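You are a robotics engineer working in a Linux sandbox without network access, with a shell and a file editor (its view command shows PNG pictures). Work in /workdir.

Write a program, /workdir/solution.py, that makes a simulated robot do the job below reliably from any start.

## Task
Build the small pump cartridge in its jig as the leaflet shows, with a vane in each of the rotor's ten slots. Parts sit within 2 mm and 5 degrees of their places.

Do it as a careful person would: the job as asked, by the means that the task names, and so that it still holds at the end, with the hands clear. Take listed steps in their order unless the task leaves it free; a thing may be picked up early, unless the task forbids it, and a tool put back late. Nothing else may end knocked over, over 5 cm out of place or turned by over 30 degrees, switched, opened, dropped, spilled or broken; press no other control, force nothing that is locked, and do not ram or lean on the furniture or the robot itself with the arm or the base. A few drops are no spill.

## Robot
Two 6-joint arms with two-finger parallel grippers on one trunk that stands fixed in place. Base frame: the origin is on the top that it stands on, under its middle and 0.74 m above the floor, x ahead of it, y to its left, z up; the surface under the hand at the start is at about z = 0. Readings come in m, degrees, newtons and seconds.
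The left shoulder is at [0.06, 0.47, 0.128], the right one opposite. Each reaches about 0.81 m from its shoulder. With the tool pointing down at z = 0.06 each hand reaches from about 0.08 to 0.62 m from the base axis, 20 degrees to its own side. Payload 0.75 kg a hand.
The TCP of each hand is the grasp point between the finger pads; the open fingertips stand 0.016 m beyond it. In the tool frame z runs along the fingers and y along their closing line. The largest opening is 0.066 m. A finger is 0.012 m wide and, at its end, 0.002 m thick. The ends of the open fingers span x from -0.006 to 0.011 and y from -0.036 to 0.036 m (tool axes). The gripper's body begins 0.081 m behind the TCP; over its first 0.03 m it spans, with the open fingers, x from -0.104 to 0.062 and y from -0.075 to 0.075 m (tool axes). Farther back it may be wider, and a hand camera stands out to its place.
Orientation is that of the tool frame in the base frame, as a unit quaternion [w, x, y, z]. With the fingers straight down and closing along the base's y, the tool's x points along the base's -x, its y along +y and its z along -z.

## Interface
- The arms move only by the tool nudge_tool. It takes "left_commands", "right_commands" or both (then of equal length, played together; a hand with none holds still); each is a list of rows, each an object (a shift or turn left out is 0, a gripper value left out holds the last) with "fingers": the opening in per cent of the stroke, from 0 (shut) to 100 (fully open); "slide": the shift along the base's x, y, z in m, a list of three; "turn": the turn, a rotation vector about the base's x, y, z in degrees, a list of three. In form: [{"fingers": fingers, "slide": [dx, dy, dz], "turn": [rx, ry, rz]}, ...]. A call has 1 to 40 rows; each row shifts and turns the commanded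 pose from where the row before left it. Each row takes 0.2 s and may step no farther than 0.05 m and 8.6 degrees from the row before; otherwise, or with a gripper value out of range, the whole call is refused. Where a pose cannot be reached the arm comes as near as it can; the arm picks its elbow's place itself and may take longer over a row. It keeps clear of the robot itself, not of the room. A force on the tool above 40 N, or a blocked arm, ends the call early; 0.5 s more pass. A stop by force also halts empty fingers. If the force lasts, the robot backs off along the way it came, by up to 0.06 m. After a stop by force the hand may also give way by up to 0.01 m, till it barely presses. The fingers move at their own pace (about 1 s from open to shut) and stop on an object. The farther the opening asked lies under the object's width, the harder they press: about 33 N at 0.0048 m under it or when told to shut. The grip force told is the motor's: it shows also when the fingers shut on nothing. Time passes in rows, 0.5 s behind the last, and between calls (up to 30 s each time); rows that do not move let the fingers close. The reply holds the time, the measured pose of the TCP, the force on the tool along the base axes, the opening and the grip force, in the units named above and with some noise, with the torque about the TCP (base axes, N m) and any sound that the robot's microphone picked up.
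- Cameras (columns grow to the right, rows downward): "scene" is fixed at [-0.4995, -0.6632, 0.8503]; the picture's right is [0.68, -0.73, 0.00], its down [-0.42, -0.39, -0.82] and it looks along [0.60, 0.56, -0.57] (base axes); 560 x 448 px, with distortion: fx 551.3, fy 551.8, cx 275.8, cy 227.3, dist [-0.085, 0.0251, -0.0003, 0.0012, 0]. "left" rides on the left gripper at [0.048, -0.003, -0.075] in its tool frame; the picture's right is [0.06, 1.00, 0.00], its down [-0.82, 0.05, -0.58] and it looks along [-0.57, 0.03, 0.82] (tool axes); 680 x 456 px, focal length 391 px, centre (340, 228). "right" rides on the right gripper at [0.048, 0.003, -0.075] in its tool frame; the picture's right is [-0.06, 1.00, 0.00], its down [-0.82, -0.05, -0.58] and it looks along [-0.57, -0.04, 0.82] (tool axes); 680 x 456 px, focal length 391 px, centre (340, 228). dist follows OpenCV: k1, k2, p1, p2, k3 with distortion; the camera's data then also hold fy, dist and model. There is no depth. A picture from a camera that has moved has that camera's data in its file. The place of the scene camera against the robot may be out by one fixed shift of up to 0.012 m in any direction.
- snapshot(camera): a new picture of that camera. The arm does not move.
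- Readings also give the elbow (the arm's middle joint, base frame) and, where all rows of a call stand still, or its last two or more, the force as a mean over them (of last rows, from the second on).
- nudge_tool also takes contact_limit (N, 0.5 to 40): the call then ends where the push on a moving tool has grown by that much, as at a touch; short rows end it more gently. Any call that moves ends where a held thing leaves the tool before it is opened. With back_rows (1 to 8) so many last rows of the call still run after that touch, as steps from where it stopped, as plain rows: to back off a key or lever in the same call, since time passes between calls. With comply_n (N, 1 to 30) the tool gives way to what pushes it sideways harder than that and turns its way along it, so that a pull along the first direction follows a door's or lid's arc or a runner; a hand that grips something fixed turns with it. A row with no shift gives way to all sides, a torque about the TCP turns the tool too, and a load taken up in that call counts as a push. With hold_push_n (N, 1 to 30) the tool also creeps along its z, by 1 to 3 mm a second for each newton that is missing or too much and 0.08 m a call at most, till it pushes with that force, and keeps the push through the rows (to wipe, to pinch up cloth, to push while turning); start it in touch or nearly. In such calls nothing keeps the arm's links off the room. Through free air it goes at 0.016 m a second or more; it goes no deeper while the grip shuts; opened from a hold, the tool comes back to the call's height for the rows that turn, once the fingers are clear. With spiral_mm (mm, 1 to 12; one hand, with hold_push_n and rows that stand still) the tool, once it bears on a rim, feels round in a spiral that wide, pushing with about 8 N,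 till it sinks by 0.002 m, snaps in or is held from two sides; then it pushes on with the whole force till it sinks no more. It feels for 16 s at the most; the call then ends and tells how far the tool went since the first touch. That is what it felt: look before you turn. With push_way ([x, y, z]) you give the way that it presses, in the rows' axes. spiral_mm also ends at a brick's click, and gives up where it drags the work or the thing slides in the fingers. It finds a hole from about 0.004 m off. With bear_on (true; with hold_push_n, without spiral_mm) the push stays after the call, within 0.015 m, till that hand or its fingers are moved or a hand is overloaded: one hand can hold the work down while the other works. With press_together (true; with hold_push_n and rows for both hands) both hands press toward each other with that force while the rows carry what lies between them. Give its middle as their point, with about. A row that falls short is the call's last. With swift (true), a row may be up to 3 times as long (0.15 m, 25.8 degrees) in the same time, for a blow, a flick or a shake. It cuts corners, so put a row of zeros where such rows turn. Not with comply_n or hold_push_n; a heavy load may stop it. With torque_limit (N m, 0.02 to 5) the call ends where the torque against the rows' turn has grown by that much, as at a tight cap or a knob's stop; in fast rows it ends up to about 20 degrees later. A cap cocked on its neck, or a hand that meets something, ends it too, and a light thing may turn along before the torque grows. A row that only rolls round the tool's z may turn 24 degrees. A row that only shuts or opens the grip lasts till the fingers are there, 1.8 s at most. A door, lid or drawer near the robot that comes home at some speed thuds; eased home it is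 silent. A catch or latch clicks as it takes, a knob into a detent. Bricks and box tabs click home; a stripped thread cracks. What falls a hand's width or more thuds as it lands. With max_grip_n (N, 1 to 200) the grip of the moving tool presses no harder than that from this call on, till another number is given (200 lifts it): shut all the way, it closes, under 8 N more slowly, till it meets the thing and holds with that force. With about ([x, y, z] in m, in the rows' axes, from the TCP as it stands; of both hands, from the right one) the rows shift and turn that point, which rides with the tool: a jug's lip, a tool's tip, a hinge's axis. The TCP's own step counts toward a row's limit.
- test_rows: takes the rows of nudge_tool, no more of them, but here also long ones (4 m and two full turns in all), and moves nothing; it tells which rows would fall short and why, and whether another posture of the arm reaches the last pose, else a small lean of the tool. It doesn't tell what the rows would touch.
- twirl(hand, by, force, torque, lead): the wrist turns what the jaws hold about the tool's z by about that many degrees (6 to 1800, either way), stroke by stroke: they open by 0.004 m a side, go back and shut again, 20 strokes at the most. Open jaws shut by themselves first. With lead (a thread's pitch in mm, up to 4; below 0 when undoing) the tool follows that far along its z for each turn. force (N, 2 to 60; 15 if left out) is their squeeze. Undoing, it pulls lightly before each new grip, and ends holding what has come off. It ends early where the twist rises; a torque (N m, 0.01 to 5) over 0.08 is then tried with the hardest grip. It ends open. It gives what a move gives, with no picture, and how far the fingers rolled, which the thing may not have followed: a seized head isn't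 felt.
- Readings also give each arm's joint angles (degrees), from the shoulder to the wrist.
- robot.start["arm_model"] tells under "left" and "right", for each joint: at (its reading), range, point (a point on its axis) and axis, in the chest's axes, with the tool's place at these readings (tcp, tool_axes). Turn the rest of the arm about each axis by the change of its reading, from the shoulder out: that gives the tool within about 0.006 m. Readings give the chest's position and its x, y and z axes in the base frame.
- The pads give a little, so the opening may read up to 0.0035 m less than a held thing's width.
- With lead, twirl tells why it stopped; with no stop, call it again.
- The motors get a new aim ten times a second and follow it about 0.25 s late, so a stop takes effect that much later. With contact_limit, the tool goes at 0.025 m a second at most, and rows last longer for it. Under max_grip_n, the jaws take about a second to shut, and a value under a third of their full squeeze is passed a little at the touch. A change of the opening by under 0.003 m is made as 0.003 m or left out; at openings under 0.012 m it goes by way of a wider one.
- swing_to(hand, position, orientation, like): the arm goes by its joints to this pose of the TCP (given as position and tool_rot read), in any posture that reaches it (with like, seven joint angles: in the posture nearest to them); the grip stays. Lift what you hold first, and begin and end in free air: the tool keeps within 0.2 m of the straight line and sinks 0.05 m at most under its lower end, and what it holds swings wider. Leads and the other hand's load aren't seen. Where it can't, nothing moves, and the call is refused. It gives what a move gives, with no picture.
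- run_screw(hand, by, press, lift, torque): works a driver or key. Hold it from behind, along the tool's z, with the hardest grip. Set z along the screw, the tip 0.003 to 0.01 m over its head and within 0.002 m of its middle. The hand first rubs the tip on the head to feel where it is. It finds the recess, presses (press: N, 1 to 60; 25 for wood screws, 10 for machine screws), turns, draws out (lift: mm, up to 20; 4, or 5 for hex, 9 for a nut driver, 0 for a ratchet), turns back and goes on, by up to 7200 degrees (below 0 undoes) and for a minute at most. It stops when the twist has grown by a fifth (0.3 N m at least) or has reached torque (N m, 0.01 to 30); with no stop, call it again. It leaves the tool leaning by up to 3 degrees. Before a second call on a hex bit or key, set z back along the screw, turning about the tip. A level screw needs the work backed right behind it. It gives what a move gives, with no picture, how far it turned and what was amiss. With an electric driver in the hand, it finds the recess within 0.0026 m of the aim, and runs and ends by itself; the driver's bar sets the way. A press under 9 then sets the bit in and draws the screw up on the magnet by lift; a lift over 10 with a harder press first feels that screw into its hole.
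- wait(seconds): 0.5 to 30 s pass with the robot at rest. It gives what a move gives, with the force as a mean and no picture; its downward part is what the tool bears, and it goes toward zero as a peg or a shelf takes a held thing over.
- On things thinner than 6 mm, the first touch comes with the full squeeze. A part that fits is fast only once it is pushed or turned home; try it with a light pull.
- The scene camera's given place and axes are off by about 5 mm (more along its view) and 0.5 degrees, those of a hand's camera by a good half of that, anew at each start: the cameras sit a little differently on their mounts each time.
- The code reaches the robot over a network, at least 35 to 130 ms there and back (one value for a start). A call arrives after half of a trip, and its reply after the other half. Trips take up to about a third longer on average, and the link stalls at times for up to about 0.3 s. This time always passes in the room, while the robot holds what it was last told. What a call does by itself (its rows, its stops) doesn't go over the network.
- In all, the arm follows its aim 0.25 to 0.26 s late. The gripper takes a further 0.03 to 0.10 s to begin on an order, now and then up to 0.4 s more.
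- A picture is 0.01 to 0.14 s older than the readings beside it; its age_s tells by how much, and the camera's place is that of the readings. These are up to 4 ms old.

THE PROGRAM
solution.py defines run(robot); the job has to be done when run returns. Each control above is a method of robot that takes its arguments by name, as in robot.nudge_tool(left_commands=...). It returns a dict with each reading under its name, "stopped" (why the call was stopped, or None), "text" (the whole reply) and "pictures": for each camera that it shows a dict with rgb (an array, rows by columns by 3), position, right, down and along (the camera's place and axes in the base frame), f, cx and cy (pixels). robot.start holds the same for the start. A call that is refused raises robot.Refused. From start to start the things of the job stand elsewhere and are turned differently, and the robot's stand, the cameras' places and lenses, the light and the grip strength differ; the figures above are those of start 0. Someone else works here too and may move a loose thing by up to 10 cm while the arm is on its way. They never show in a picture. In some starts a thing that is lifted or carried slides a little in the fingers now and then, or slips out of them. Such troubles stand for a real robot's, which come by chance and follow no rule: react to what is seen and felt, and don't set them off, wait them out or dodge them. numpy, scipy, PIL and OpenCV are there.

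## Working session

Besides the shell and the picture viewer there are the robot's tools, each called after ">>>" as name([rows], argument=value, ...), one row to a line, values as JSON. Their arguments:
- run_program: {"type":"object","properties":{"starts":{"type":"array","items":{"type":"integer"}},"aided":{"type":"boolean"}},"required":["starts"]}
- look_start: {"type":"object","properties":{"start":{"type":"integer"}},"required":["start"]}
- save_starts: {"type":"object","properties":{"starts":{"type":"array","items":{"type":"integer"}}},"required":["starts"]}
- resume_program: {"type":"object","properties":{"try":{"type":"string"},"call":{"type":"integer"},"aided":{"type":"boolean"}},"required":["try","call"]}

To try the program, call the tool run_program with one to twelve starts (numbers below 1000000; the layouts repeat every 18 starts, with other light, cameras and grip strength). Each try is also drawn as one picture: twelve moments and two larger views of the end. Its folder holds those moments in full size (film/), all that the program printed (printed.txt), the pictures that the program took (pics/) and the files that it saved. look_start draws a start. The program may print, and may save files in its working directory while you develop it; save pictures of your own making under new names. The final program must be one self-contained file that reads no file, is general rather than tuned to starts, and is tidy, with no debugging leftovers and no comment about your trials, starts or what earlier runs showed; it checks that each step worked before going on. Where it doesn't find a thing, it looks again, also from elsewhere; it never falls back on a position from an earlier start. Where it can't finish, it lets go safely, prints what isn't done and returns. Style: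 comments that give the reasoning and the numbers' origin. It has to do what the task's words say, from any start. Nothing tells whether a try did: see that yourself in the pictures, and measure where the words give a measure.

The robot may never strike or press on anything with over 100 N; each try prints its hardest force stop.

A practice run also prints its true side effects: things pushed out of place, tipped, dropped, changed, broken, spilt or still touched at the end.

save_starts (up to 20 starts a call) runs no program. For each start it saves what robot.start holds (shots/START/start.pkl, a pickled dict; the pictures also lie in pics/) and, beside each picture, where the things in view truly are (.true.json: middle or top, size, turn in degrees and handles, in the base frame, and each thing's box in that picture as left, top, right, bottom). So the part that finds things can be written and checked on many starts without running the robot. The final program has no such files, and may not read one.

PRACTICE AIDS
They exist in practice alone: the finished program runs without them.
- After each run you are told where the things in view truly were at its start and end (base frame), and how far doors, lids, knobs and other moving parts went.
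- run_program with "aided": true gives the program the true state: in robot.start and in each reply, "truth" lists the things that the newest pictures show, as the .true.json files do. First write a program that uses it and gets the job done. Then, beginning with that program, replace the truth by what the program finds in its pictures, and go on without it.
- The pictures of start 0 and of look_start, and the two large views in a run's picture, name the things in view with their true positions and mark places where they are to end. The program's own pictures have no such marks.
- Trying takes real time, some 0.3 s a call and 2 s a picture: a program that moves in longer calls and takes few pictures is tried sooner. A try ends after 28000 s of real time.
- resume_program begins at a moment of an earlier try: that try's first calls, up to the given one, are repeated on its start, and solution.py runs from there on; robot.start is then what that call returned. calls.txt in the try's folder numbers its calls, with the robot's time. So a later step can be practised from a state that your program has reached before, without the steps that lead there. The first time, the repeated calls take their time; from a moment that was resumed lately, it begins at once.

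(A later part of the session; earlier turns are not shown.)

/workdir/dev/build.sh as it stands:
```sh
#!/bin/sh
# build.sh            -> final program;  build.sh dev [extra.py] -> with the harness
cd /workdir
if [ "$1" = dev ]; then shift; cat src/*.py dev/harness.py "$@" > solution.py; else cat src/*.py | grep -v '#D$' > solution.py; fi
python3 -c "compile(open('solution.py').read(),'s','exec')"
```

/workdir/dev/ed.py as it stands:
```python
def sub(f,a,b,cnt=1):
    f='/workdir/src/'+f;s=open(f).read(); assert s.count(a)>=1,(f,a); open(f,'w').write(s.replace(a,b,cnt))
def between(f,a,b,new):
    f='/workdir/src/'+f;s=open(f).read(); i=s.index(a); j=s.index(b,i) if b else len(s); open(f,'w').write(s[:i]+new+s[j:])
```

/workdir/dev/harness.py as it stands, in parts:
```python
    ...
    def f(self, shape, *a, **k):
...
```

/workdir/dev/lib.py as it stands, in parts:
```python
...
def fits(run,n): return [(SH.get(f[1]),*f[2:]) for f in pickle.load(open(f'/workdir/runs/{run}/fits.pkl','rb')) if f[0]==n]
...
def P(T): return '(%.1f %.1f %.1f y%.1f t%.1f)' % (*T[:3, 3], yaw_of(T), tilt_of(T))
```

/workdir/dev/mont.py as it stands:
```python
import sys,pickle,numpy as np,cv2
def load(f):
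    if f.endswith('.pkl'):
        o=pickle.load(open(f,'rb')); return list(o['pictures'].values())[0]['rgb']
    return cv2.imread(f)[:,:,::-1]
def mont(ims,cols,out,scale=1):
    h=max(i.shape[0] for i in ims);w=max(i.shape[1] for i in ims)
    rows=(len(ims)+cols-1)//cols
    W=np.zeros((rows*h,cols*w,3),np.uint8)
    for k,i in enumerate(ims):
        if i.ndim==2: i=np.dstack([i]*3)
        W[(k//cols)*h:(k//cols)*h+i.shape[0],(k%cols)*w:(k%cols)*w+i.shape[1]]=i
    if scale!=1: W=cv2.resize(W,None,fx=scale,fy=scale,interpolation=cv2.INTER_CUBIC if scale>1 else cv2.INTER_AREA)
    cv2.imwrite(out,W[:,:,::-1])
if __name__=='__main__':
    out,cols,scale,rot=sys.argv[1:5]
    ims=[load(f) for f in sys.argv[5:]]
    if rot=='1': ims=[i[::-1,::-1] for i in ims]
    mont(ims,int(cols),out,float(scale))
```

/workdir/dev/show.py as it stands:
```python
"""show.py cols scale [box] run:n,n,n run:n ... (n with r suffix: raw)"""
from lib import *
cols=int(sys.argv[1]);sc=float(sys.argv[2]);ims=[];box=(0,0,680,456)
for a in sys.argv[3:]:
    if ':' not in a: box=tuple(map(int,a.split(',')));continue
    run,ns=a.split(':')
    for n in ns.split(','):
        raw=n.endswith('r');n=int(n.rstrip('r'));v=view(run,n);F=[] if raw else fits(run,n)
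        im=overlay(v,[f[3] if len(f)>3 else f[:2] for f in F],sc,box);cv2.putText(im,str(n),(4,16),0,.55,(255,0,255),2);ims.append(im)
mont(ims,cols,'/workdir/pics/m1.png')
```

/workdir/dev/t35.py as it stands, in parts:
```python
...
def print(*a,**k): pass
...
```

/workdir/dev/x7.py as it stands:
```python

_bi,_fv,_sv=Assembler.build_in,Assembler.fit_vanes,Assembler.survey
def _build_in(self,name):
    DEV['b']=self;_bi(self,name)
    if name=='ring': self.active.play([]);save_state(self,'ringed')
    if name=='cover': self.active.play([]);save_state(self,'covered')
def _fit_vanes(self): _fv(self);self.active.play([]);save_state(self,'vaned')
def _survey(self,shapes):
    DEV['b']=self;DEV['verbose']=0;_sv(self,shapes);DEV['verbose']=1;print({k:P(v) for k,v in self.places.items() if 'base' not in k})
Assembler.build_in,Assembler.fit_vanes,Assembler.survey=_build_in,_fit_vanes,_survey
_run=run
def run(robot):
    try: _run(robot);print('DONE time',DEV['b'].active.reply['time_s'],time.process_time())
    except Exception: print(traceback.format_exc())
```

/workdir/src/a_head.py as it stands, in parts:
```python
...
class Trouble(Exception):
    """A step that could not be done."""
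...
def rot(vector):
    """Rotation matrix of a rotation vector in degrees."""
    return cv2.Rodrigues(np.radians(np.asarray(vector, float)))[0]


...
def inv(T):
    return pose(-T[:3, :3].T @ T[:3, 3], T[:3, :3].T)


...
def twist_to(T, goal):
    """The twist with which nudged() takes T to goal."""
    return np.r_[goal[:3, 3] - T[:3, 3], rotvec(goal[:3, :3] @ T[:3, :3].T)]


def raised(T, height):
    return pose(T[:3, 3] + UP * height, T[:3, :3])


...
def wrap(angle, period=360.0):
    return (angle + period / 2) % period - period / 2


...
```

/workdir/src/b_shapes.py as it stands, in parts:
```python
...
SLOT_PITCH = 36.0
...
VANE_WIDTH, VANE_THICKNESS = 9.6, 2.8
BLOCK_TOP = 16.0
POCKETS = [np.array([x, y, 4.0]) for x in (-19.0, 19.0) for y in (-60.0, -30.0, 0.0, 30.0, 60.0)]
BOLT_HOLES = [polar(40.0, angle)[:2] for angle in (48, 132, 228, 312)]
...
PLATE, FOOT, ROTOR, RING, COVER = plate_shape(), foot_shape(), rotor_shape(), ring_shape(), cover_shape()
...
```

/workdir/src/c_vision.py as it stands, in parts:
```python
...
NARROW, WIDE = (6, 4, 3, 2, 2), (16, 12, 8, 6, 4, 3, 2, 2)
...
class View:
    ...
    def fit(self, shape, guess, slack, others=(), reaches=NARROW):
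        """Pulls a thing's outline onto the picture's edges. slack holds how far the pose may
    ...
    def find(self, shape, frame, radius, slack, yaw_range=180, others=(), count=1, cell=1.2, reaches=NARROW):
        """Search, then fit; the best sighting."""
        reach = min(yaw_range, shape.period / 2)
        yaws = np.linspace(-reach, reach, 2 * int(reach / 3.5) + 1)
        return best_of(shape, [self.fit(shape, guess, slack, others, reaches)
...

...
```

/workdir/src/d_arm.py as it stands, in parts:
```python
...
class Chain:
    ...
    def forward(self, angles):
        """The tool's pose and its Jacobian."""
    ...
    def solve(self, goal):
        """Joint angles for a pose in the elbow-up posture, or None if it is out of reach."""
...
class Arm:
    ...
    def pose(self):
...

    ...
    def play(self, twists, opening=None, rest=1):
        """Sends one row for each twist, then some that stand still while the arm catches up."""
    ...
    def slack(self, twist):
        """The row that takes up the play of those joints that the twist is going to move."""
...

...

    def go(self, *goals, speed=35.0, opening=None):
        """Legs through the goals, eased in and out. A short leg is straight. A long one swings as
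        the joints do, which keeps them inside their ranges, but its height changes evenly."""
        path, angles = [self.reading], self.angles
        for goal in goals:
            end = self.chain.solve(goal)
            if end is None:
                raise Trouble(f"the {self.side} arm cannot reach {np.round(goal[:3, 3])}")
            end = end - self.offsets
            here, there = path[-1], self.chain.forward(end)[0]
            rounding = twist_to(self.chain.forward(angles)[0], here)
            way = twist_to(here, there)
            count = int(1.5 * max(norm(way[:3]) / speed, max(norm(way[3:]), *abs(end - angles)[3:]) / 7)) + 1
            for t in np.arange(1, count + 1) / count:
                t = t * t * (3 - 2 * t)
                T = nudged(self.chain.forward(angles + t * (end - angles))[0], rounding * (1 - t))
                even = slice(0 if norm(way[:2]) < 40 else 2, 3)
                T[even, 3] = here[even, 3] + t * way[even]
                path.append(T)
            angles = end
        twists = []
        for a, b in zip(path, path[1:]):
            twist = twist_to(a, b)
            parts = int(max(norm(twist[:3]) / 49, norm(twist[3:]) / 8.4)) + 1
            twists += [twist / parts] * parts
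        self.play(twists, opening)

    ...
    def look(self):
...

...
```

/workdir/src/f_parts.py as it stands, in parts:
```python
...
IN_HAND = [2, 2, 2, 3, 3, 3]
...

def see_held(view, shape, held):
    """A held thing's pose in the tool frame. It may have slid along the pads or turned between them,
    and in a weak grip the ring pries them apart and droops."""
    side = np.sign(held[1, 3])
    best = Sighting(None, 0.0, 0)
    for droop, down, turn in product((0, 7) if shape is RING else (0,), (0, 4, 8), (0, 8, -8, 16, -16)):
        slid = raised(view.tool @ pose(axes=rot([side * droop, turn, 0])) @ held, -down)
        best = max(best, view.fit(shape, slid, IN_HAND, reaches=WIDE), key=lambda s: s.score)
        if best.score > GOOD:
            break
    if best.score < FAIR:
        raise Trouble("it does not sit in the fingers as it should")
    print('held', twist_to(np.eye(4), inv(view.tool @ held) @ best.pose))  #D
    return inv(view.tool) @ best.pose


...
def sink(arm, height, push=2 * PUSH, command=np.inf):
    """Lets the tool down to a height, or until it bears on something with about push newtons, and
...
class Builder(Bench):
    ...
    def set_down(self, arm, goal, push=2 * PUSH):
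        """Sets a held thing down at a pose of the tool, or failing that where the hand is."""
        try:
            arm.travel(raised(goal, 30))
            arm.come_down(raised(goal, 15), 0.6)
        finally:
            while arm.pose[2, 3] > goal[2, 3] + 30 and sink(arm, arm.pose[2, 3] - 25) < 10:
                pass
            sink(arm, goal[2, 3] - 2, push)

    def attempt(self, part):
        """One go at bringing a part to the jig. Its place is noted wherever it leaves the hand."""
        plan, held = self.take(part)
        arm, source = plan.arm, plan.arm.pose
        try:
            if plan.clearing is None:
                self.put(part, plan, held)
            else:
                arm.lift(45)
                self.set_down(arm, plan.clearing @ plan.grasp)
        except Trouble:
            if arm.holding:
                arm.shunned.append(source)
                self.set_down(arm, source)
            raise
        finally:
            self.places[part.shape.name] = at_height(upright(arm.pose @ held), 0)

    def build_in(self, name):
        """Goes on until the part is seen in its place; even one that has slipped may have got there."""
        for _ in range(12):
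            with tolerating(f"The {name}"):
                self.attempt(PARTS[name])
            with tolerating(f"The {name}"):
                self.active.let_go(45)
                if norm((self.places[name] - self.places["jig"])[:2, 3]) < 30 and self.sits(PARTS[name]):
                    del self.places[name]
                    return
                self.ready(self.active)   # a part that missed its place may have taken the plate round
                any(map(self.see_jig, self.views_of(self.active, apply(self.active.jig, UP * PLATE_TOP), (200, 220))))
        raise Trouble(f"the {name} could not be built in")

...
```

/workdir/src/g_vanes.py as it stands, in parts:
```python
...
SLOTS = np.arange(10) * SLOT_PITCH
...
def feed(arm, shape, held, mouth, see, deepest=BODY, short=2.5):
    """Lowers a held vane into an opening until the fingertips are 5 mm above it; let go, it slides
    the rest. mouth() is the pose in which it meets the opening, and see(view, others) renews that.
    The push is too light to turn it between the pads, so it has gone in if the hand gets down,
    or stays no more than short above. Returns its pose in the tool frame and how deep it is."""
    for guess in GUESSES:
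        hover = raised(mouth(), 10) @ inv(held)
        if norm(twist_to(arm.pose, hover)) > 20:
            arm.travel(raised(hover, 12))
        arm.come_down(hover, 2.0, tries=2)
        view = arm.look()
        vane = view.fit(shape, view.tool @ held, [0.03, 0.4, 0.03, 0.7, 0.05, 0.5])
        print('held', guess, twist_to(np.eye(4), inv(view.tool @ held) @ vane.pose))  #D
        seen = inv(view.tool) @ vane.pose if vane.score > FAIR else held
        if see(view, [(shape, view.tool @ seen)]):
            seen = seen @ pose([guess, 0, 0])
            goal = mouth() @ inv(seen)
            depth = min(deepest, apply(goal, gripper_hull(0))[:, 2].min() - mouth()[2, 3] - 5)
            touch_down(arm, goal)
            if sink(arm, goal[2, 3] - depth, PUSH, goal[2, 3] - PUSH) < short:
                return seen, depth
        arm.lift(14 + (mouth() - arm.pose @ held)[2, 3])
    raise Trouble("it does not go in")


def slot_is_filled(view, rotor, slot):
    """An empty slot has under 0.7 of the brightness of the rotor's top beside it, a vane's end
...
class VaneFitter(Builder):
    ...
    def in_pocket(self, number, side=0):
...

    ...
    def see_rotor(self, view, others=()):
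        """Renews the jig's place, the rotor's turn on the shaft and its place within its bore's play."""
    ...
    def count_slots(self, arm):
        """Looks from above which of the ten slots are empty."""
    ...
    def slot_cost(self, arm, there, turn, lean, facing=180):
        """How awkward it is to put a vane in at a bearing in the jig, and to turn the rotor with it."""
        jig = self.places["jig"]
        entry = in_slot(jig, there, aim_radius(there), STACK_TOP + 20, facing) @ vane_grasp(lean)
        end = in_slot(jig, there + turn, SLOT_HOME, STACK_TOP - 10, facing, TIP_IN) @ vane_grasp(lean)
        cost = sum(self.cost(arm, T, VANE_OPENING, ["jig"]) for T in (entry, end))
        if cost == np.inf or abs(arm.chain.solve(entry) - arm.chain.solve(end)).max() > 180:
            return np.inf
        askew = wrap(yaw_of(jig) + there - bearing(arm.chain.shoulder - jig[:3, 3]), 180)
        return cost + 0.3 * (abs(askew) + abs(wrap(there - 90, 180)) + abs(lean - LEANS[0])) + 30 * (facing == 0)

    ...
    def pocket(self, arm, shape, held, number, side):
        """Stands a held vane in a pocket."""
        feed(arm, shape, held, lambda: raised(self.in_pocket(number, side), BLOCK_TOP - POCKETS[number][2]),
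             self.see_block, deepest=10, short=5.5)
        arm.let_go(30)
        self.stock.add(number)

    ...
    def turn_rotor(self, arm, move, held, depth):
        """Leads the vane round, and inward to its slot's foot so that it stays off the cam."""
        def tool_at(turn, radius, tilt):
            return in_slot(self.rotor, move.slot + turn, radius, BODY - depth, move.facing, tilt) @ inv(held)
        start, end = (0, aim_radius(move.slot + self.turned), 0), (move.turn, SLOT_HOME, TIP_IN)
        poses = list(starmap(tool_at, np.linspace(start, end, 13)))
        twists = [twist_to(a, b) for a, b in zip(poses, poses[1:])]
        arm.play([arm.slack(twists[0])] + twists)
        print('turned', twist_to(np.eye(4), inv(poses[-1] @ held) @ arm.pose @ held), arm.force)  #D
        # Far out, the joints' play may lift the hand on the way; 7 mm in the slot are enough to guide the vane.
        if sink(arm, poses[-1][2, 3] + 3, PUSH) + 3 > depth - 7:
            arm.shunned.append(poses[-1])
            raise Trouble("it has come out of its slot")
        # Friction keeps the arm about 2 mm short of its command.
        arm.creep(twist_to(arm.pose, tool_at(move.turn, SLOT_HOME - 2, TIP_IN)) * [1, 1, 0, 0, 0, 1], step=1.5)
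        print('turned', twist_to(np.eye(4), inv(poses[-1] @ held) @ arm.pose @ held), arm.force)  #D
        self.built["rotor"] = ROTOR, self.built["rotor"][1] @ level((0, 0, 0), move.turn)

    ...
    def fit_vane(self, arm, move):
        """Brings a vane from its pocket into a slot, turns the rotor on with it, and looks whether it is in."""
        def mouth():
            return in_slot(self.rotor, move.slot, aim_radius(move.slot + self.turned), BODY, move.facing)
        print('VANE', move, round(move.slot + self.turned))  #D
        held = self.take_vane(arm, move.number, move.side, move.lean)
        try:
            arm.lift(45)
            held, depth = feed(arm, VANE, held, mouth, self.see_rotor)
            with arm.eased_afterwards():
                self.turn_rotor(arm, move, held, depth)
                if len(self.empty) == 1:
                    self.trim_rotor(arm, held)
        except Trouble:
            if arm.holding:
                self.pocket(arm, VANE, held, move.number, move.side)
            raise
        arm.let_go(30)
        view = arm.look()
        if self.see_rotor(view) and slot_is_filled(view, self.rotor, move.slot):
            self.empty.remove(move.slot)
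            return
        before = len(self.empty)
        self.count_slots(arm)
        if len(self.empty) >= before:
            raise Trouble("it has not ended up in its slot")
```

```bash
cd /workdir; cat > dev/e.py <<'EOF'
from ed import *
sub('d_arm.py','''    def go(self, *goals, speed=35.0, opening=None):
''','''    def angles_at(self, goal):
        """What the joints read when the tool is truly at a pose."""
        angles = self.chain.solve(goal)
        if angles is None:
            raise Trouble(f"the {self.side} arm cannot reach {np.round(goal[:3, 3])}")
        return angles - self.offsets

    def follow(self, poses):
        """Moves as from the first of the poses through the others. As the wrist rolls, the joints'
        offsets tilt the tool another way, so the rows go from reading to reading."""
        readings = [self.chain.forward(self.angles_at(T))[0] for T in poses]
        twists = list(map(twist_to, readings, readings[1:]))
        self.play([self.slack(twists[0])] + twists)

    def go(self, *goals, speed=35.0, opening=None):
''')
sub('d_arm.py','''        for goal in goals:
            end = self.chain.solve(goal)
            if end is None:
                raise Trouble(f"the {self.side} arm cannot reach {np.round(goal[:3, 3])}")
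            end = end - self.offsets
''','''        for end in map(self.angles_at, goals):
''')
sub('g_vanes.py','''        twists = [twist_to(a, b) for a, b in zip(poses, poses[1:])]
        arm.play([arm.slack(twists[0])] + twists)
''','''        arm.follow(poses)
''')
sub('g_vanes.py','''        if cost == np.inf or abs(arm.chain.solve(entry) - arm.chain.solve(end)).max() > 180:
            return np.inf
''','''        if cost == np.inf or abs(arm.angles_at(entry) - arm.angles_at(end)).max() > 130:
            return np.inf   # a nearly straight wrist would whirl round in the turn
''')
sub('g_vanes.py','''             self.see_block, deepest=10, short=5.5)''','''             self.see_block, deepest=POCKET_DEPTH, short=5.5)''')
sub('g_vanes.py','''raised(self.in_pocket(number, side), BLOCK_TOP - POCKETS[number][2]),''','''raised(self.in_pocket(number, side), POCKET_DEPTH),''')
sub('b_shapes.py','''BLOCK_TOP = 16.0
POCKETS = [np.array([x, y, 4.0]) for x''','''BLOCK_TOP, POCKET_DEPTH = 16.0, 12.0
POCKETS = [np.array([x, y, BLOCK_TOP - POCKET_DEPTH]) for x''')
between('g_vanes.py','''        view = arm.look()
        if self.see_rotor(view) and slot_is_filled(view, self.rotor, move.slot):''',None,'''        self.empty.remove(move.slot)
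        left, view = len(self.empty), arm.look()
        # All slots look alike, so only the neighbours tell that the rotor has not turned by one more or less.
        if not (self.see_rotor(view) and all(slot_is_filled(view, self.rotor, slot) == (slot not in self.empty)
                                             for slot in SLOTS if abs(wrap(slot - move.slot)) <= SLOT_PITCH)):
            self.count_slots(arm)
        if len(self.empty) > left:
            raise Trouble("it has not ended up in its slot")
''')
EOF
cd dev && python3 e.py; cd ..; awk 'length>120 && !/#D$/ {print FILENAME": "FNR": "length}' src/*.py; sh dev/build.sh dev dev/x7.py
cd runs/051_start185; n=$(grep -n 'left the tool' log.txt | head -1 | cut -d: -f1); sed -n "$((n-14)),$((n+75))p" log.txt | grep -v 'fit ring.*sc 0\.[0-2]' | cut -c1-170
```

```text
 !! t225.8 left stopped in row 5 (left hand): the held thing left the tool; the commanded pose is now the measured one {} (293.5 200.2 144.4)
  sink 25.0 25.0 (293.5 200.2 144.4) [ 0.3 -0.3  1.3]
  sink 15.1 11.0 (294.0 199.5 134.6) [ 0.8 -0.9  4.1]
  sink 5.5 1.1 (294.6 199.0 125.0) [ 0.5 -0.7  3.7]
  sink -1.6 -4.4 (294.5 199.5 117.8) [ 3.1 -1.4  2.3]
  sink 25.0 25.0 (294.5 199.5 117.8) [ 3.1 -1.4  2.3]
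  sink 12.9 11.0 (294.4 199.4 105.7) [ 0.9 -0.7  3.8]
  sink 0.6 -1.1 (294.7 199.1 93.4) [ 0.7 -1.   4.3]
  sink 25.0 25.0 (294.7 199.1 93.4) [ 0.7 -1.   4.3]
  sink 11.1 11.0 (294.2 199.7 79.5) [ 1.  -0.2  3.4]
  sink 2.7 -0.1 (296.1 200.5 71.1) [-0.1  1.9  9.6]
  sink 1.3 -2.8 (297.4 200.7 69.7) [-1.4  4.3 15. ]
  sink 1.0 -4.1 (297.6 200.7 69.4) [-1.   6.4 18. ]
  sink 0.8 -5.2 (297.7 200.8 69.3) [-1.3  4.7 16.2]
  sink 25.0 25.0 (297.7 200.8 69.3) [-1.3  4.7 16.2]
  sink 18.7 11.0 (302.2 202.4 62.9) [-4.4 13.1 30.1]
 !! t251.1 left stopped in row 6 (left hand): the force on the tool passed its limit at 40 N (the readings are from after the stop); the commanded pose is now the measure
The ring: stopped in row 6 (left hand): the force on the tool passed its limit at 40 N (the readings are from after the stop); the commanded pose is now the measured one.
 v28 fit jig (277.1 153.0 2.7 y-2.5 t0.4) sc 0.58 n529
 v29 find ring (308.1 273.5 -4.7 y2.5 t0.3) sc 0.28 n154
 v29 find ring (274.9 154.1 30.5 y-4.2 t2.6) sc 0.60 n235
 v29 find ring (276.0 152.2 33.0 y-2.3 t2.0) sc 0.54 n253
 v29 find ring (274.1 153.8 29.9 y-4.1 t2.6) sc 0.59 n236
 v29 find ring (276.3 152.2 33.3 y-3.3 t0.9) sc 0.64 n255
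 v29 find ring (293.4 151.3 58.1 y87.8 t9.1) sc 0.29 n241
 v29 find ring (293.5 150.4 57.7 y86.6 t5.9) sc 0.25 n260
 v29 find ring (274.0 154.0 29.7 y-4.2 t2.8) sc 0.60 n234
 v29 find ring (279.3 149.8 35.1 y44.1 t5.6) sc 0.51 n244
 v29 find ring (284.7 156.4 56.1 y89.7 t26.2) sc 0.26 n252
 v29 find ring (291.7 152.2 59.9 y76.6 t16.8) sc 0.22 n248
 v29 find ring (270.0 146.4 43.5 y-89.6 t34.8) sc 0.31 n246
 v29 find ring (294.0 145.7 63.9 y83.5 t17.1) sc 0.22 n255
 v29 find ring (307.7 157.5 79.9 y77.6 t29.1) sc 0.23 n271
 v29 find ring (281.6 166.3 62.8 y79.2 t43.8) sc 0.24 n278
 v29 find ring (312.7 141.1 87.8 y-2.9 t11.6) sc 0.18 n265
 v29 find ring (313.4 150.5 85.4 y76.2 t2.2) sc 0.16 n272
 v29 find ring (311.1 152.3 82.7 y-53.5 t10.5) sc 0.19 n274
 v29 find ring (286.1 156.8 28.3 y-6.5 t15.4) sc 0.39 n228
 v29 find ring (307.1 157.7 81.1 y71.9 t26.9) sc 0.20 n275
 v29 find ring (290.5 138.6 77.5 y76.7 t38.6) sc 0.19 n262
askew (276.3 152.2 33.3 y-3.3 t0.9) 0.6402390831832532 255
PLAN ring 597.8506281918225 left None (140.0 200.0 2.7 y-33.3 t0.0) lean 7.016709298534876e-15
 v30 find ring (276.0 151.3 32.7 y-3.8 t0.3) sc 0.73 n169
 !! t305.7 left stopped in row 6 (left hand): the force on the tool passed its limit at 49 N (the readings are from after the stop); the commanded pose is now the measure
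The ring: stopped in row 6 (left hand): the force on the tool passed its limit at 49 N (the readings are from after the stop); the commanded pose is now the measured one.
 v31 find ring (276.9 150.9 33.4 y-3.1 t2.0) sc 0.59 n290
 v31 find ring (280.2 151.6 38.4 y-1.4 t5.4) sc 0.44 n302
 v31 find ring (284.2 151.8 48.2 y-1.0 t2.3) sc 0.18 n292
 v31 find ring (275.6 148.9 53.6 y1.8 t1.3) sc 0.11 n289
 v31 find ring (276.0 146.2 60.6 y0.7 t0.9) sc 0.14 n265
 v31 find ring (275.9 146.2 65.5 y1.1 t0.6) sc 0.15 n263
 v31 find ring (276.3 153.3 71.8 y-5.3 t0.4) sc 0.10 n288
SEATED ring (-0.2 -2.0 30.8 y-0.5 t2.0) 0.5920255159852237
 v31 fit jig (277.2 151.2 1.4 y-3.3 t0.9) sc 0.61 n351
STATE ringed time 315.1
 v32 fit jig (276.5 151.1 0.2 y-3.6 t0.7) sc 0.60 n327
 v32 fit rotor (276.9 151.5 33.5 y-21.5 t0.7) sc 0.79 n252
 v32 find rotor (276.9 151.5 33.5 y-21.5 t0.7) sc 0.79 n252
   slot 0.0 18 96
   slot 36.0 33 105
   slot 72.0 35 94
   slot 108.0 42 75
   slot 144.0 20 74
   slot 180.0 19 89
   slot 216.0 31 89
   slot 252.0 38 89
   slot 288.0 48 110
   slot 324.0 21 116
 v33 fit jig (276.2 151.7 1.1 y-3.6 t0.5) sc 0.71 n327
 v33 fit rotor (276.5 151.7 33.8 y-21.7 t0.4) sc 0.83 n259
 v33 find rotor (276.5 151.7 33.8 y-21.7 t0.4) sc 0.83 n259
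   slot 0.0 20 102
   slot 36.0 17 103
   slot 72.0 11 155
   slot 108.0 17 132
   slot 144.0 15 89
```

```bash
cd /workdir/runs/051_start185; n=$(grep -n 'left the tool' log.txt | head -1 | cut -d: -f1); sed -n "$((n-42)),$((n-14))p" log.txt | grep -v 'fit ring.*sc 0\.[0-2]' | cut -c1-170; grep -n ' t2[12][0-9]\.\| t23[0-9]\.\| t25[0-9]\.' moves.txt | cut -c1-130
```

```text
 v25 fit ring (281.4 199.7 108.7 y-2.2 t3.3) sc 0.33 n134
 v25 fit ring (285.9 200.3 111.1 y-2.8 t3.0) sc 0.35 n123
 v25 fit ring (283.9 202.7 107.1 y-1.7 t3.9) sc 0.62 n132
held [-1.44  2.27 -2.54  3.51  0.12 -1.33]
 v25 fit jig (276.0 152.6 2.6 y-0.2 t0.1) sc 0.75 n233
 v26 fit ring (277.0 153.6 87.9 y-0.4 t0.1) sc 0.65 n132
held [-0.01 -0.03 -0.14 -0.05  0.   -0.24]
 v26 fit jig (276.8 152.1 2.7 y-0.4 t0.0) sc 0.68 n156
  entry [-0.35 -0.08  3.57 -0.03 -0.03 -0.03]
  feel [0. 0.] [-1.57 -0.53 -4.67 -0.48 -0.06 -0.62] [-3.6  4.4  2.3]
  feel [0. 0.] [-1.83  0.33 -8.65 -0.01  0.04 -1.32] [-9.5 11.1 12.3]
  feel [0. 0.] [  0.37   0.56 -10.88  -0.23   0.04  -1.2 ] [-13.6  18.2  15.6]
 v27 fit ring (277.9 154.8 69.4 y-4.7 t4.4) sc 0.37 n137
 v27 fit ring (275.3 154.7 67.4 y-5.1 t1.9) sc 0.33 n150
 v27 fit ring (275.7 154.6 67.1 y-3.8 t1.2) sc 0.32 n150
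 v27 fit ring (274.5 154.1 66.5 y-4.5 t1.1) sc 0.32 n155
 v27 fit ring (272.1 154.2 64.6 y-5.1 t1.9) sc 0.30 n161
93:93 t210.3 l (274.3 194.2 122.7) F[ 1. -1. -4.] w12.7 g21 sent 2 [-0.4 -1.  -1.7  0.2 -0.5  0.3]  
94:94 t211.2 l (274.2 194.3 122.4) F[-0. -0. -3.] w12.7 g22 sent 0   
95:95 t212.9 l (274.0 192.7 117.2) F[ 1. -1. -4.] w12.7 g21 sent 3 [-0.4 -1.9 -5.4 -0.1  0.1  0.1]  
96:96 t214.1 l (273.6 192.7 115.8) F[ 1.  0. -4.] w12.7 g20 sent 2 [-0.   0.1 -2.   0.   0.1  0. ]  
97:97 t216.7 l (272.8 192.6 107.2) F[-4.  4.  2.] w12.4 g21 sent 9 [  0.9   0.5 -10.6  -0.    0.1  -0.4]  
98:98 t219.4 l (273.1 193.2 103.6) F[-10.  11.  12.] w12.1 g20 sent 9 [ 4.5 -1.9 -4.7 -0.5 -0.4 -0.2]  
99:99 t221.8 l (275.2 193.5 101.2) F[-14.  18.  16.] w12.7 g21 sent 8 [ 3.5 -2.8 -4.  -0.4 -0.3 -0.2]  
100:100 t222.6 l (275.3 193.5 101.0) F[-14.  18.  16.] w13.0 g21 sent 0   
101:101 t225.8 l (293.5 200.2 144.4) F[ 0. -0.  1.] w0.0 g16 sent 21 [ 10.5 298.4 -36.1   2.4   1.   26. ]  
102:102 t228.7 l (294.0 199.5 134.6) F[ 1. -1.  4.] w0.0 g17 sent 10 [  0.   0. -14.   0.   0.   0.]  
103:103 t230.9 l (294.6 199.0 125.0) F[ 0. -1.  4.] w0.0 g16 sent 7 [ 0.   0.  -9.9  0.   0.   0. ]  
104:104 t232.5 l (294.5 199.5 117.8) F[ 3. -1.  2.] w0.0 g16 sent 4 [ 0.   0.  -5.5 -0.   0.   0. ]  
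105:105 t235.4 l (294.4 199.4 105.7) F[ 1. -1.  4.] w0.0 g17 sent 10 [  0.   0. -14.   0.   0.   0.]  
106:106 t238.0 l (294.7 199.1 93.4) F[ 1. -1.  4.] w0.0 g16 sent 9 [  0.    0.  -12.1   0.    0.    0. ]  
113:113 t251.1 l (305.7 205.2 54.1) F[ 3. -1. -3.] w0.0 g16 sent 5 [ 0.   0.  -6.3  0.   0.   0. ]  
114:114 t253.3 l (310.3 210.2 54.1) F[4. 2. 3.] w13.0 g0 sent 0  op14.0 
115:115 t254.2 l (310.3 210.3 54.1) F[3. 3. 3.] w13.0 g0 sent 0   
116:116 t256.8 l (305.0 203.3 103.2) F[ 0. -0. -6.] w13.9 g0 sent 9 [ 2.2 -1.  50.9 -0.4 -0.7  0.1]  
117:117 t259.7 l (292.0 150.4 149.2) F[-2.  5. -0.] w65.4 g0 sent 10 [-13.1 -53.2  39.6   3.4  -8.  -31.5] op66.0 
```

```bash
cd /workdir/dev; python3 show.py 2 1.1 051_start185:26r,27r,28r,31r; n=$(grep -n 'left the tool' ../runs/051_start185/log.txt | head -1 | cut -d: -f1); grep 'v27 ' ../runs/051_start185/log.txt | cut -c1-80 | sort -k10 -r | head -8
```

```text
 v27 fit ring (277.9 154.8 69.4 y-4.7 t4.4) sc 0.37 n137
 v27 fit ring (275.3 154.7 67.4 y-5.1 t1.9) sc 0.33 n150
 v27 fit ring (274.5 154.1 66.5 y-4.5 t1.1) sc 0.32 n155
 v27 fit ring (275.7 154.6 67.1 y-3.8 t1.2) sc 0.32 n150
 v27 fit ring (272.1 154.2 64.6 y-5.1 t1.9) sc 0.30 n161
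 v27 fit ring (283.0 151.9 65.2 y-3.1 t12.5) sc 0.28 n141
 v27 fit ring (280.4 153.2 68.8 y-3.3 t9.2) sc 0.28 n141
 v27 fit ring (276.2 159.0 63.6 y-3.9 t7.3) sc 0.27 n168
```

View /workdir/pics/m1.png

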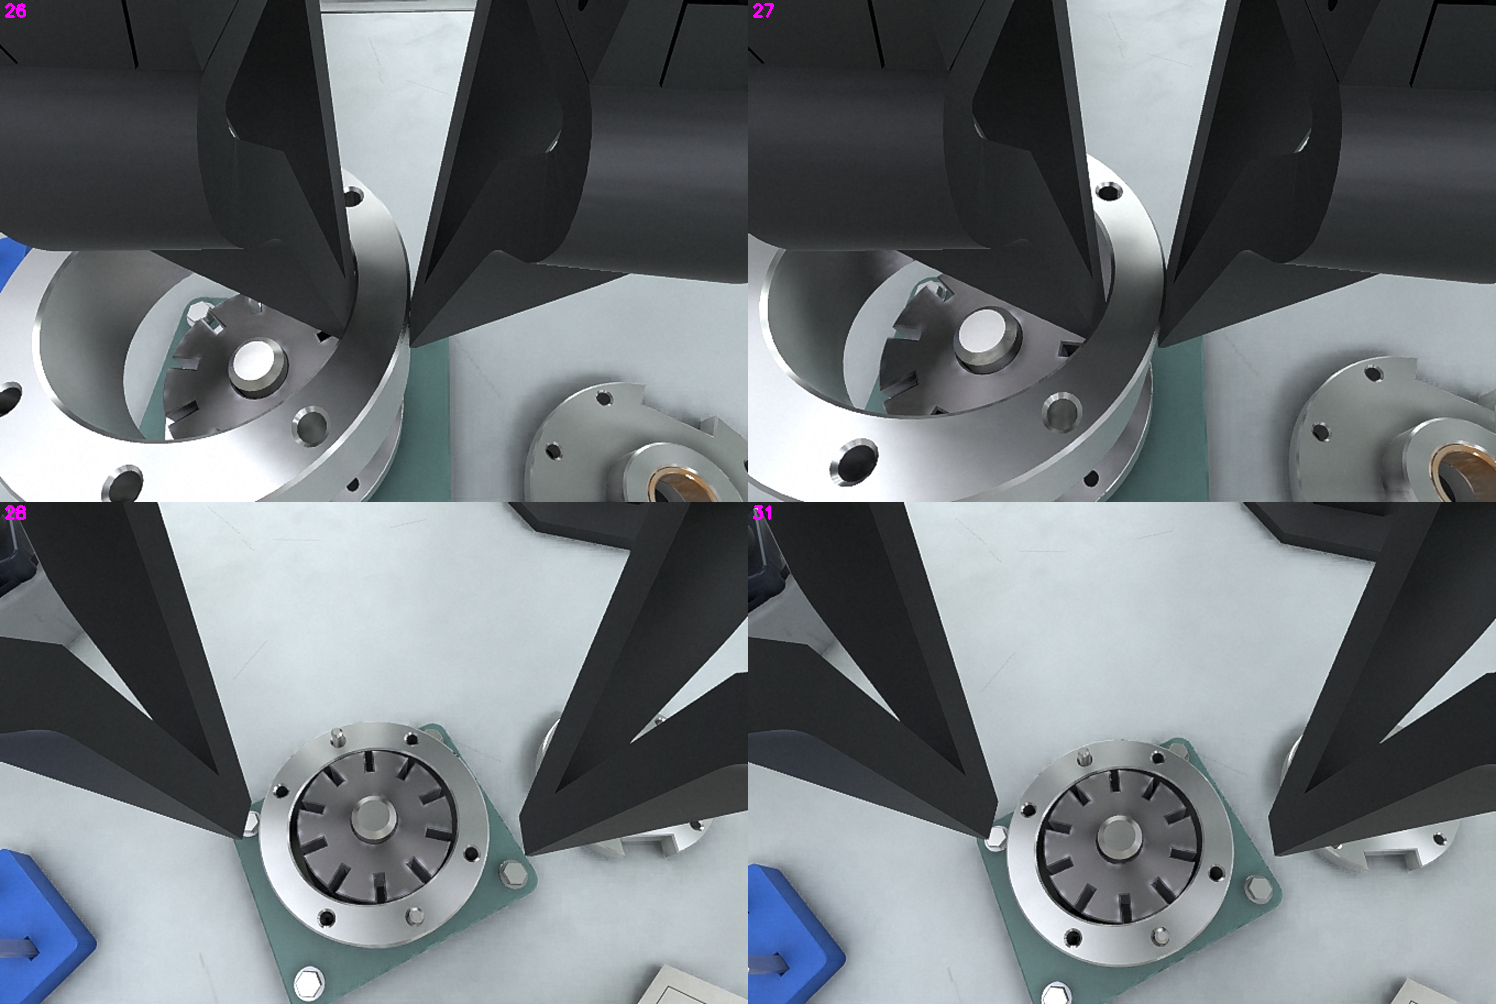

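```bash
cd /workdir/dev; cat > t36.py <<'EOF'
from lib import *
v6,v7=view('051_start185',26),view('051_start185',27)
R=[f for f in fits('051_start185',26) if f[0] is RING][-1][1]
held=inv(v6.tool)@R
print(P(R),P(v7.tool@held))
for down in (-8,-4,0,4,8):
    g=raised(v7.tool@held,-down)
    s=v7.find(RING,g,8,IN_HAND,10,reaches=WIDE);print(down,P(s.pose),round(s.score,2),s.seen,twist_to(np.eye(4),inv(v7.tool@held)@s.pose))
for dx in (-6,6):
  for turn in (0,8,-8):
    g=v7.tool@pose([dx,0,0],rot([0,turn,0]))@held
    s=v7.fit(RING,g,IN_HAND,reaches=WIDE);print('dx',dx,turn,P(s.pose),round(s.score,2),s.seen)
EOF
python3 t36.py
```

```text
(277.0 153.6 87.9 y-0.4 t0.1) (277.1 152.6 66.6 y-1.7 t0.2)
-8 (275.8 151.0 71.6 y-4.6 t6.9) 0.58 136 [-1.34 -1.69  5.04 -6.11 -2.7  -2.95]
-4 (277.8 154.8 69.4 y-4.8 t4.3) 0.37 138 [ 0.57  2.19  2.82  0.4  -4.33 -3.13]
0 (277.4 154.9 69.1 y-5.1 t4.0) 0.36 141 [ 0.22  2.23  2.53  0.54 -3.96 -3.44]
4 (270.9 153.7 63.9 y-5.8 t2.7) 0.3 171 [-6.23  0.93 -2.67 -0.72  2.5  -4.13]
8 (270.1 154.4 62.5 y-6.0 t3.3) 0.26 172 [-7.05  1.56 -4.05  0.46  3.31 -4.33]
dx -6 0 (272.3 153.8 64.8 y-4.7 t1.3) 0.34 162
dx -6 8 (274.9 154.1 66.5 y-5.5 t5.2) 0.21 165
dx -6 -8 (263.0 151.4 63.3 y-7.1 t13.7) 0.28 200
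dx 6 0 (282.8 152.0 65.4 y-3.6 t1.8) 0.1 118
dx 6 8 (287.4 151.6 67.3 y0.4 t7.4) 0.13 107
dx 6 -8 (278.0 156.1 69.9 y-5.0 t4.5) 0.24 130
```

```bash
cd /workdir; cat > dev/e.py <<'EOF'
from ed import *
sub('f_parts.py','''    """A held thing's pose in the tool frame. It may have slid along the pads or turned between them,
    and in a weak grip the ring pries them apart and droops."""''','''    """A held thing's pose in the tool frame. It may have slid along the pads or turned between them.
    In a weak grip the ring pries them apart: it droops, or a pin under it tips it up."""''') if False else None
s=open('/workdir/src/e_bench.py').read()+open('/workdir/src/f_parts.py').read()
f='e_bench.py' if 'def see_held' in open('/workdir/src/e_bench.py').read() else 'f_parts.py'
sub(f,'''It may have slid along the pads or turned between them,
    and in a weak grip the ring pries them apart and droops."""''','''It may have slid along the pads or turned between them.
    In a weak grip the ring pries them apart: it droops, or a pin under it tips it up."""''')
sub(f,'product((0, 7) if shape is RING','product((0, 7, -7) if shape is RING')
sub('f_parts.py','''            while arm.pose[2, 3] > goal[2, 3] + 30 and sink(arm, arm.pose[2, 3] - 25) < 10:
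                pass
            sink(arm, goal[2, 3] - 2, push)
''','''            if arm.holding:
                while arm.pose[2, 3] > goal[2, 3] + 30 and sink(arm, arm.pose[2, 3] - 25) < 10:
                    pass
                sink(arm, goal[2, 3] - 2, push)
''')
sub('f_parts.py','''self.places["jig"])[:2, 3]) < 30 and self.sits''','''self.places["jig"])[:2, 3]) < 80 and self.sits''')
EOF
cd dev && python3 e.py; cd ..; awk 'length>120 && !/#D$/ {print FILENAME": "FNR": "length}' src/*.py; sh dev/build.sh dev dev/x7.py; cd dev; cat > t36.py <<'EOF'
from lib import *
v6,v7=view('051_start185',26),view('051_start185',27)
R=[f for f in fits('051_start185',26) if f[0] is RING][-1][1]
print(P(v7.tool@see_held(v7,RING,inv(v6.tool)@R)))
EOF
python3 t36.py; grep -n '!!\|^The \|PLAN\|at grasp' ../runs/051_start188/log.txt | head -30 | cut -c1-170;  grep -n '!!' ../runs/051_start189/log.txt | cut -c1-170
```

```text
held [-0.99 -2.33  6.33 -7.33 -2.86 -1.82]
(276.1 150.4 72.9 y-3.5 t8.0)
20:PLAN rotor 5.522785010960692 left 306.0 None lean 7.016709298534876e-15
22:at grasp [ 0.01  0.4   0.3   0.08  0.28 -0.21]
49:PLAN ring 11.034858355013636 left 0 None lean 7.016709298534876e-15
50: !! t166.1 left row 8 (row 8: the arm would meet the robot's body; short by 0.008 m and 0.0 degrees) {} (145.6 373.8 106.1)
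51: !! t166.9 left row 1 (row 1: the arm would meet the robot's body; short by 0.009 m and 0.0 degrees) {} (145.6 373.5 104.1)
52: !! t167.7 left row 1 (row 1: the arm would meet the robot's body; short by 0.004 m and 1.0 degrees) {} (145.0 374.1 103.2)
54: !! t169.5 left row 1 (row 1: the arm would meet the robot's body; short by 0.005 m and 1.0 degrees) {} (144.9 374.2 102.9)
55: !! t170.3 left row 1 (row 1: the arm would meet the robot's body; short by 0.004 m and 1.0 degrees) {} (144.8 374.3 102.8)
56: !! t171.2 left row 1 (row 1: the arm would meet the robot's body; short by 0.004 m and 1.0 degrees) {} (144.7 374.4 102.3)
57: !! t172.0 left row 1 (row 1: the arm would meet the robot's body; short by 0.004 m and 1.0 degrees) {} (144.6 374.4 102.2)
58: !! t172.8 left row 1 (row 1: the arm would meet the robot's body; short by 0.004 m and 1.0 degrees) {} (144.6 374.5 102.1)
59: !! t173.6 left row 1 (row 1: the arm would meet the robot's body; short by 0.004 m and 1.0 degrees) {} (144.5 374.6 102.0)
60: !! t174.4 left row 1 (row 1: the arm would meet the robot's body; short by 0.004 m and 1.0 degrees) {} (144.5 374.6 101.9)
61: !! t175.2 left row 1 (row 1: the arm would meet the robot's body; short by 0.004 m and 1.0 degrees) {} (144.5 374.7 101.9)
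62: !! t176.0 left row 1 (row 1: the arm would meet the robot's body; short by 0.004 m and 1.0 degrees) {} (144.4 374.7 101.8)
63: !! t176.8 left row 1 (row 1: the arm would meet the robot's body; short by 0.004 m and 1.0 degrees) {} (144.6 374.8 101.9)
64:at grasp [-1.01  3.41 66.72  0.02  0.09  0.  ]
65:The ring: the fingers do not get down beside it.
70:PLAN ring 14.452802160943655 left 180 None lean 7.016709298534876e-15
72:at grasp [ 0.03  0.33  0.95 -0.28  0.22  0.16]
184:at grasp [-0.33 -0.01 -0.5   0.02 -0.    0.21]
206:at grasp [ 0.69  0.37 -1.06  0.27 -0.19  0.08]
228:at grasp [ 0.1   0.12 -2.86 -0.08 -0.16  0.05]
250:at grasp [-0.45  0.05  0.98  0.35  0.12  0.33]
272:at grasp [ 0.   -1.54 -1.96 -0.16 -0.25 -0.02]
294:at grasp [ 0.1   0.53  0.11  0.32 -0.2  -0.1 ]
316:at grasp [-0.03 -0.2  -0.95 -0.33 -0.02 -0.19]
338:at grasp [-0.12 -0.57 -0.42  0.21  0.03  0.16]
361:at grasp [ 0.34 -0.36 -1.3  -0.13 -0.19  0.11]
383:at grasp [ 0.62 -0.11  0.65 -0.08 -0.16 -0.21]
308: !! t679.7 right row 20 (row 20: joint 5 at its end (1 is at the shoulder); short by 0.007 m and 4.0 degrees) {} (298.1 -50.5 166.7)
334: !! t741.5 right row 20 (row 20: joint 5 at its end (1 is at the shoulder); short by 0.005 m and 4.0 degrees) {} (245.0 -11.5 167.4)
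359: !! t800.8 right row 21 (row 21: joint 5 at its end (1 is at the shoulder); short by 0.004 m and 3.0 degrees) {} (282.9 -32.8 171.2)
```

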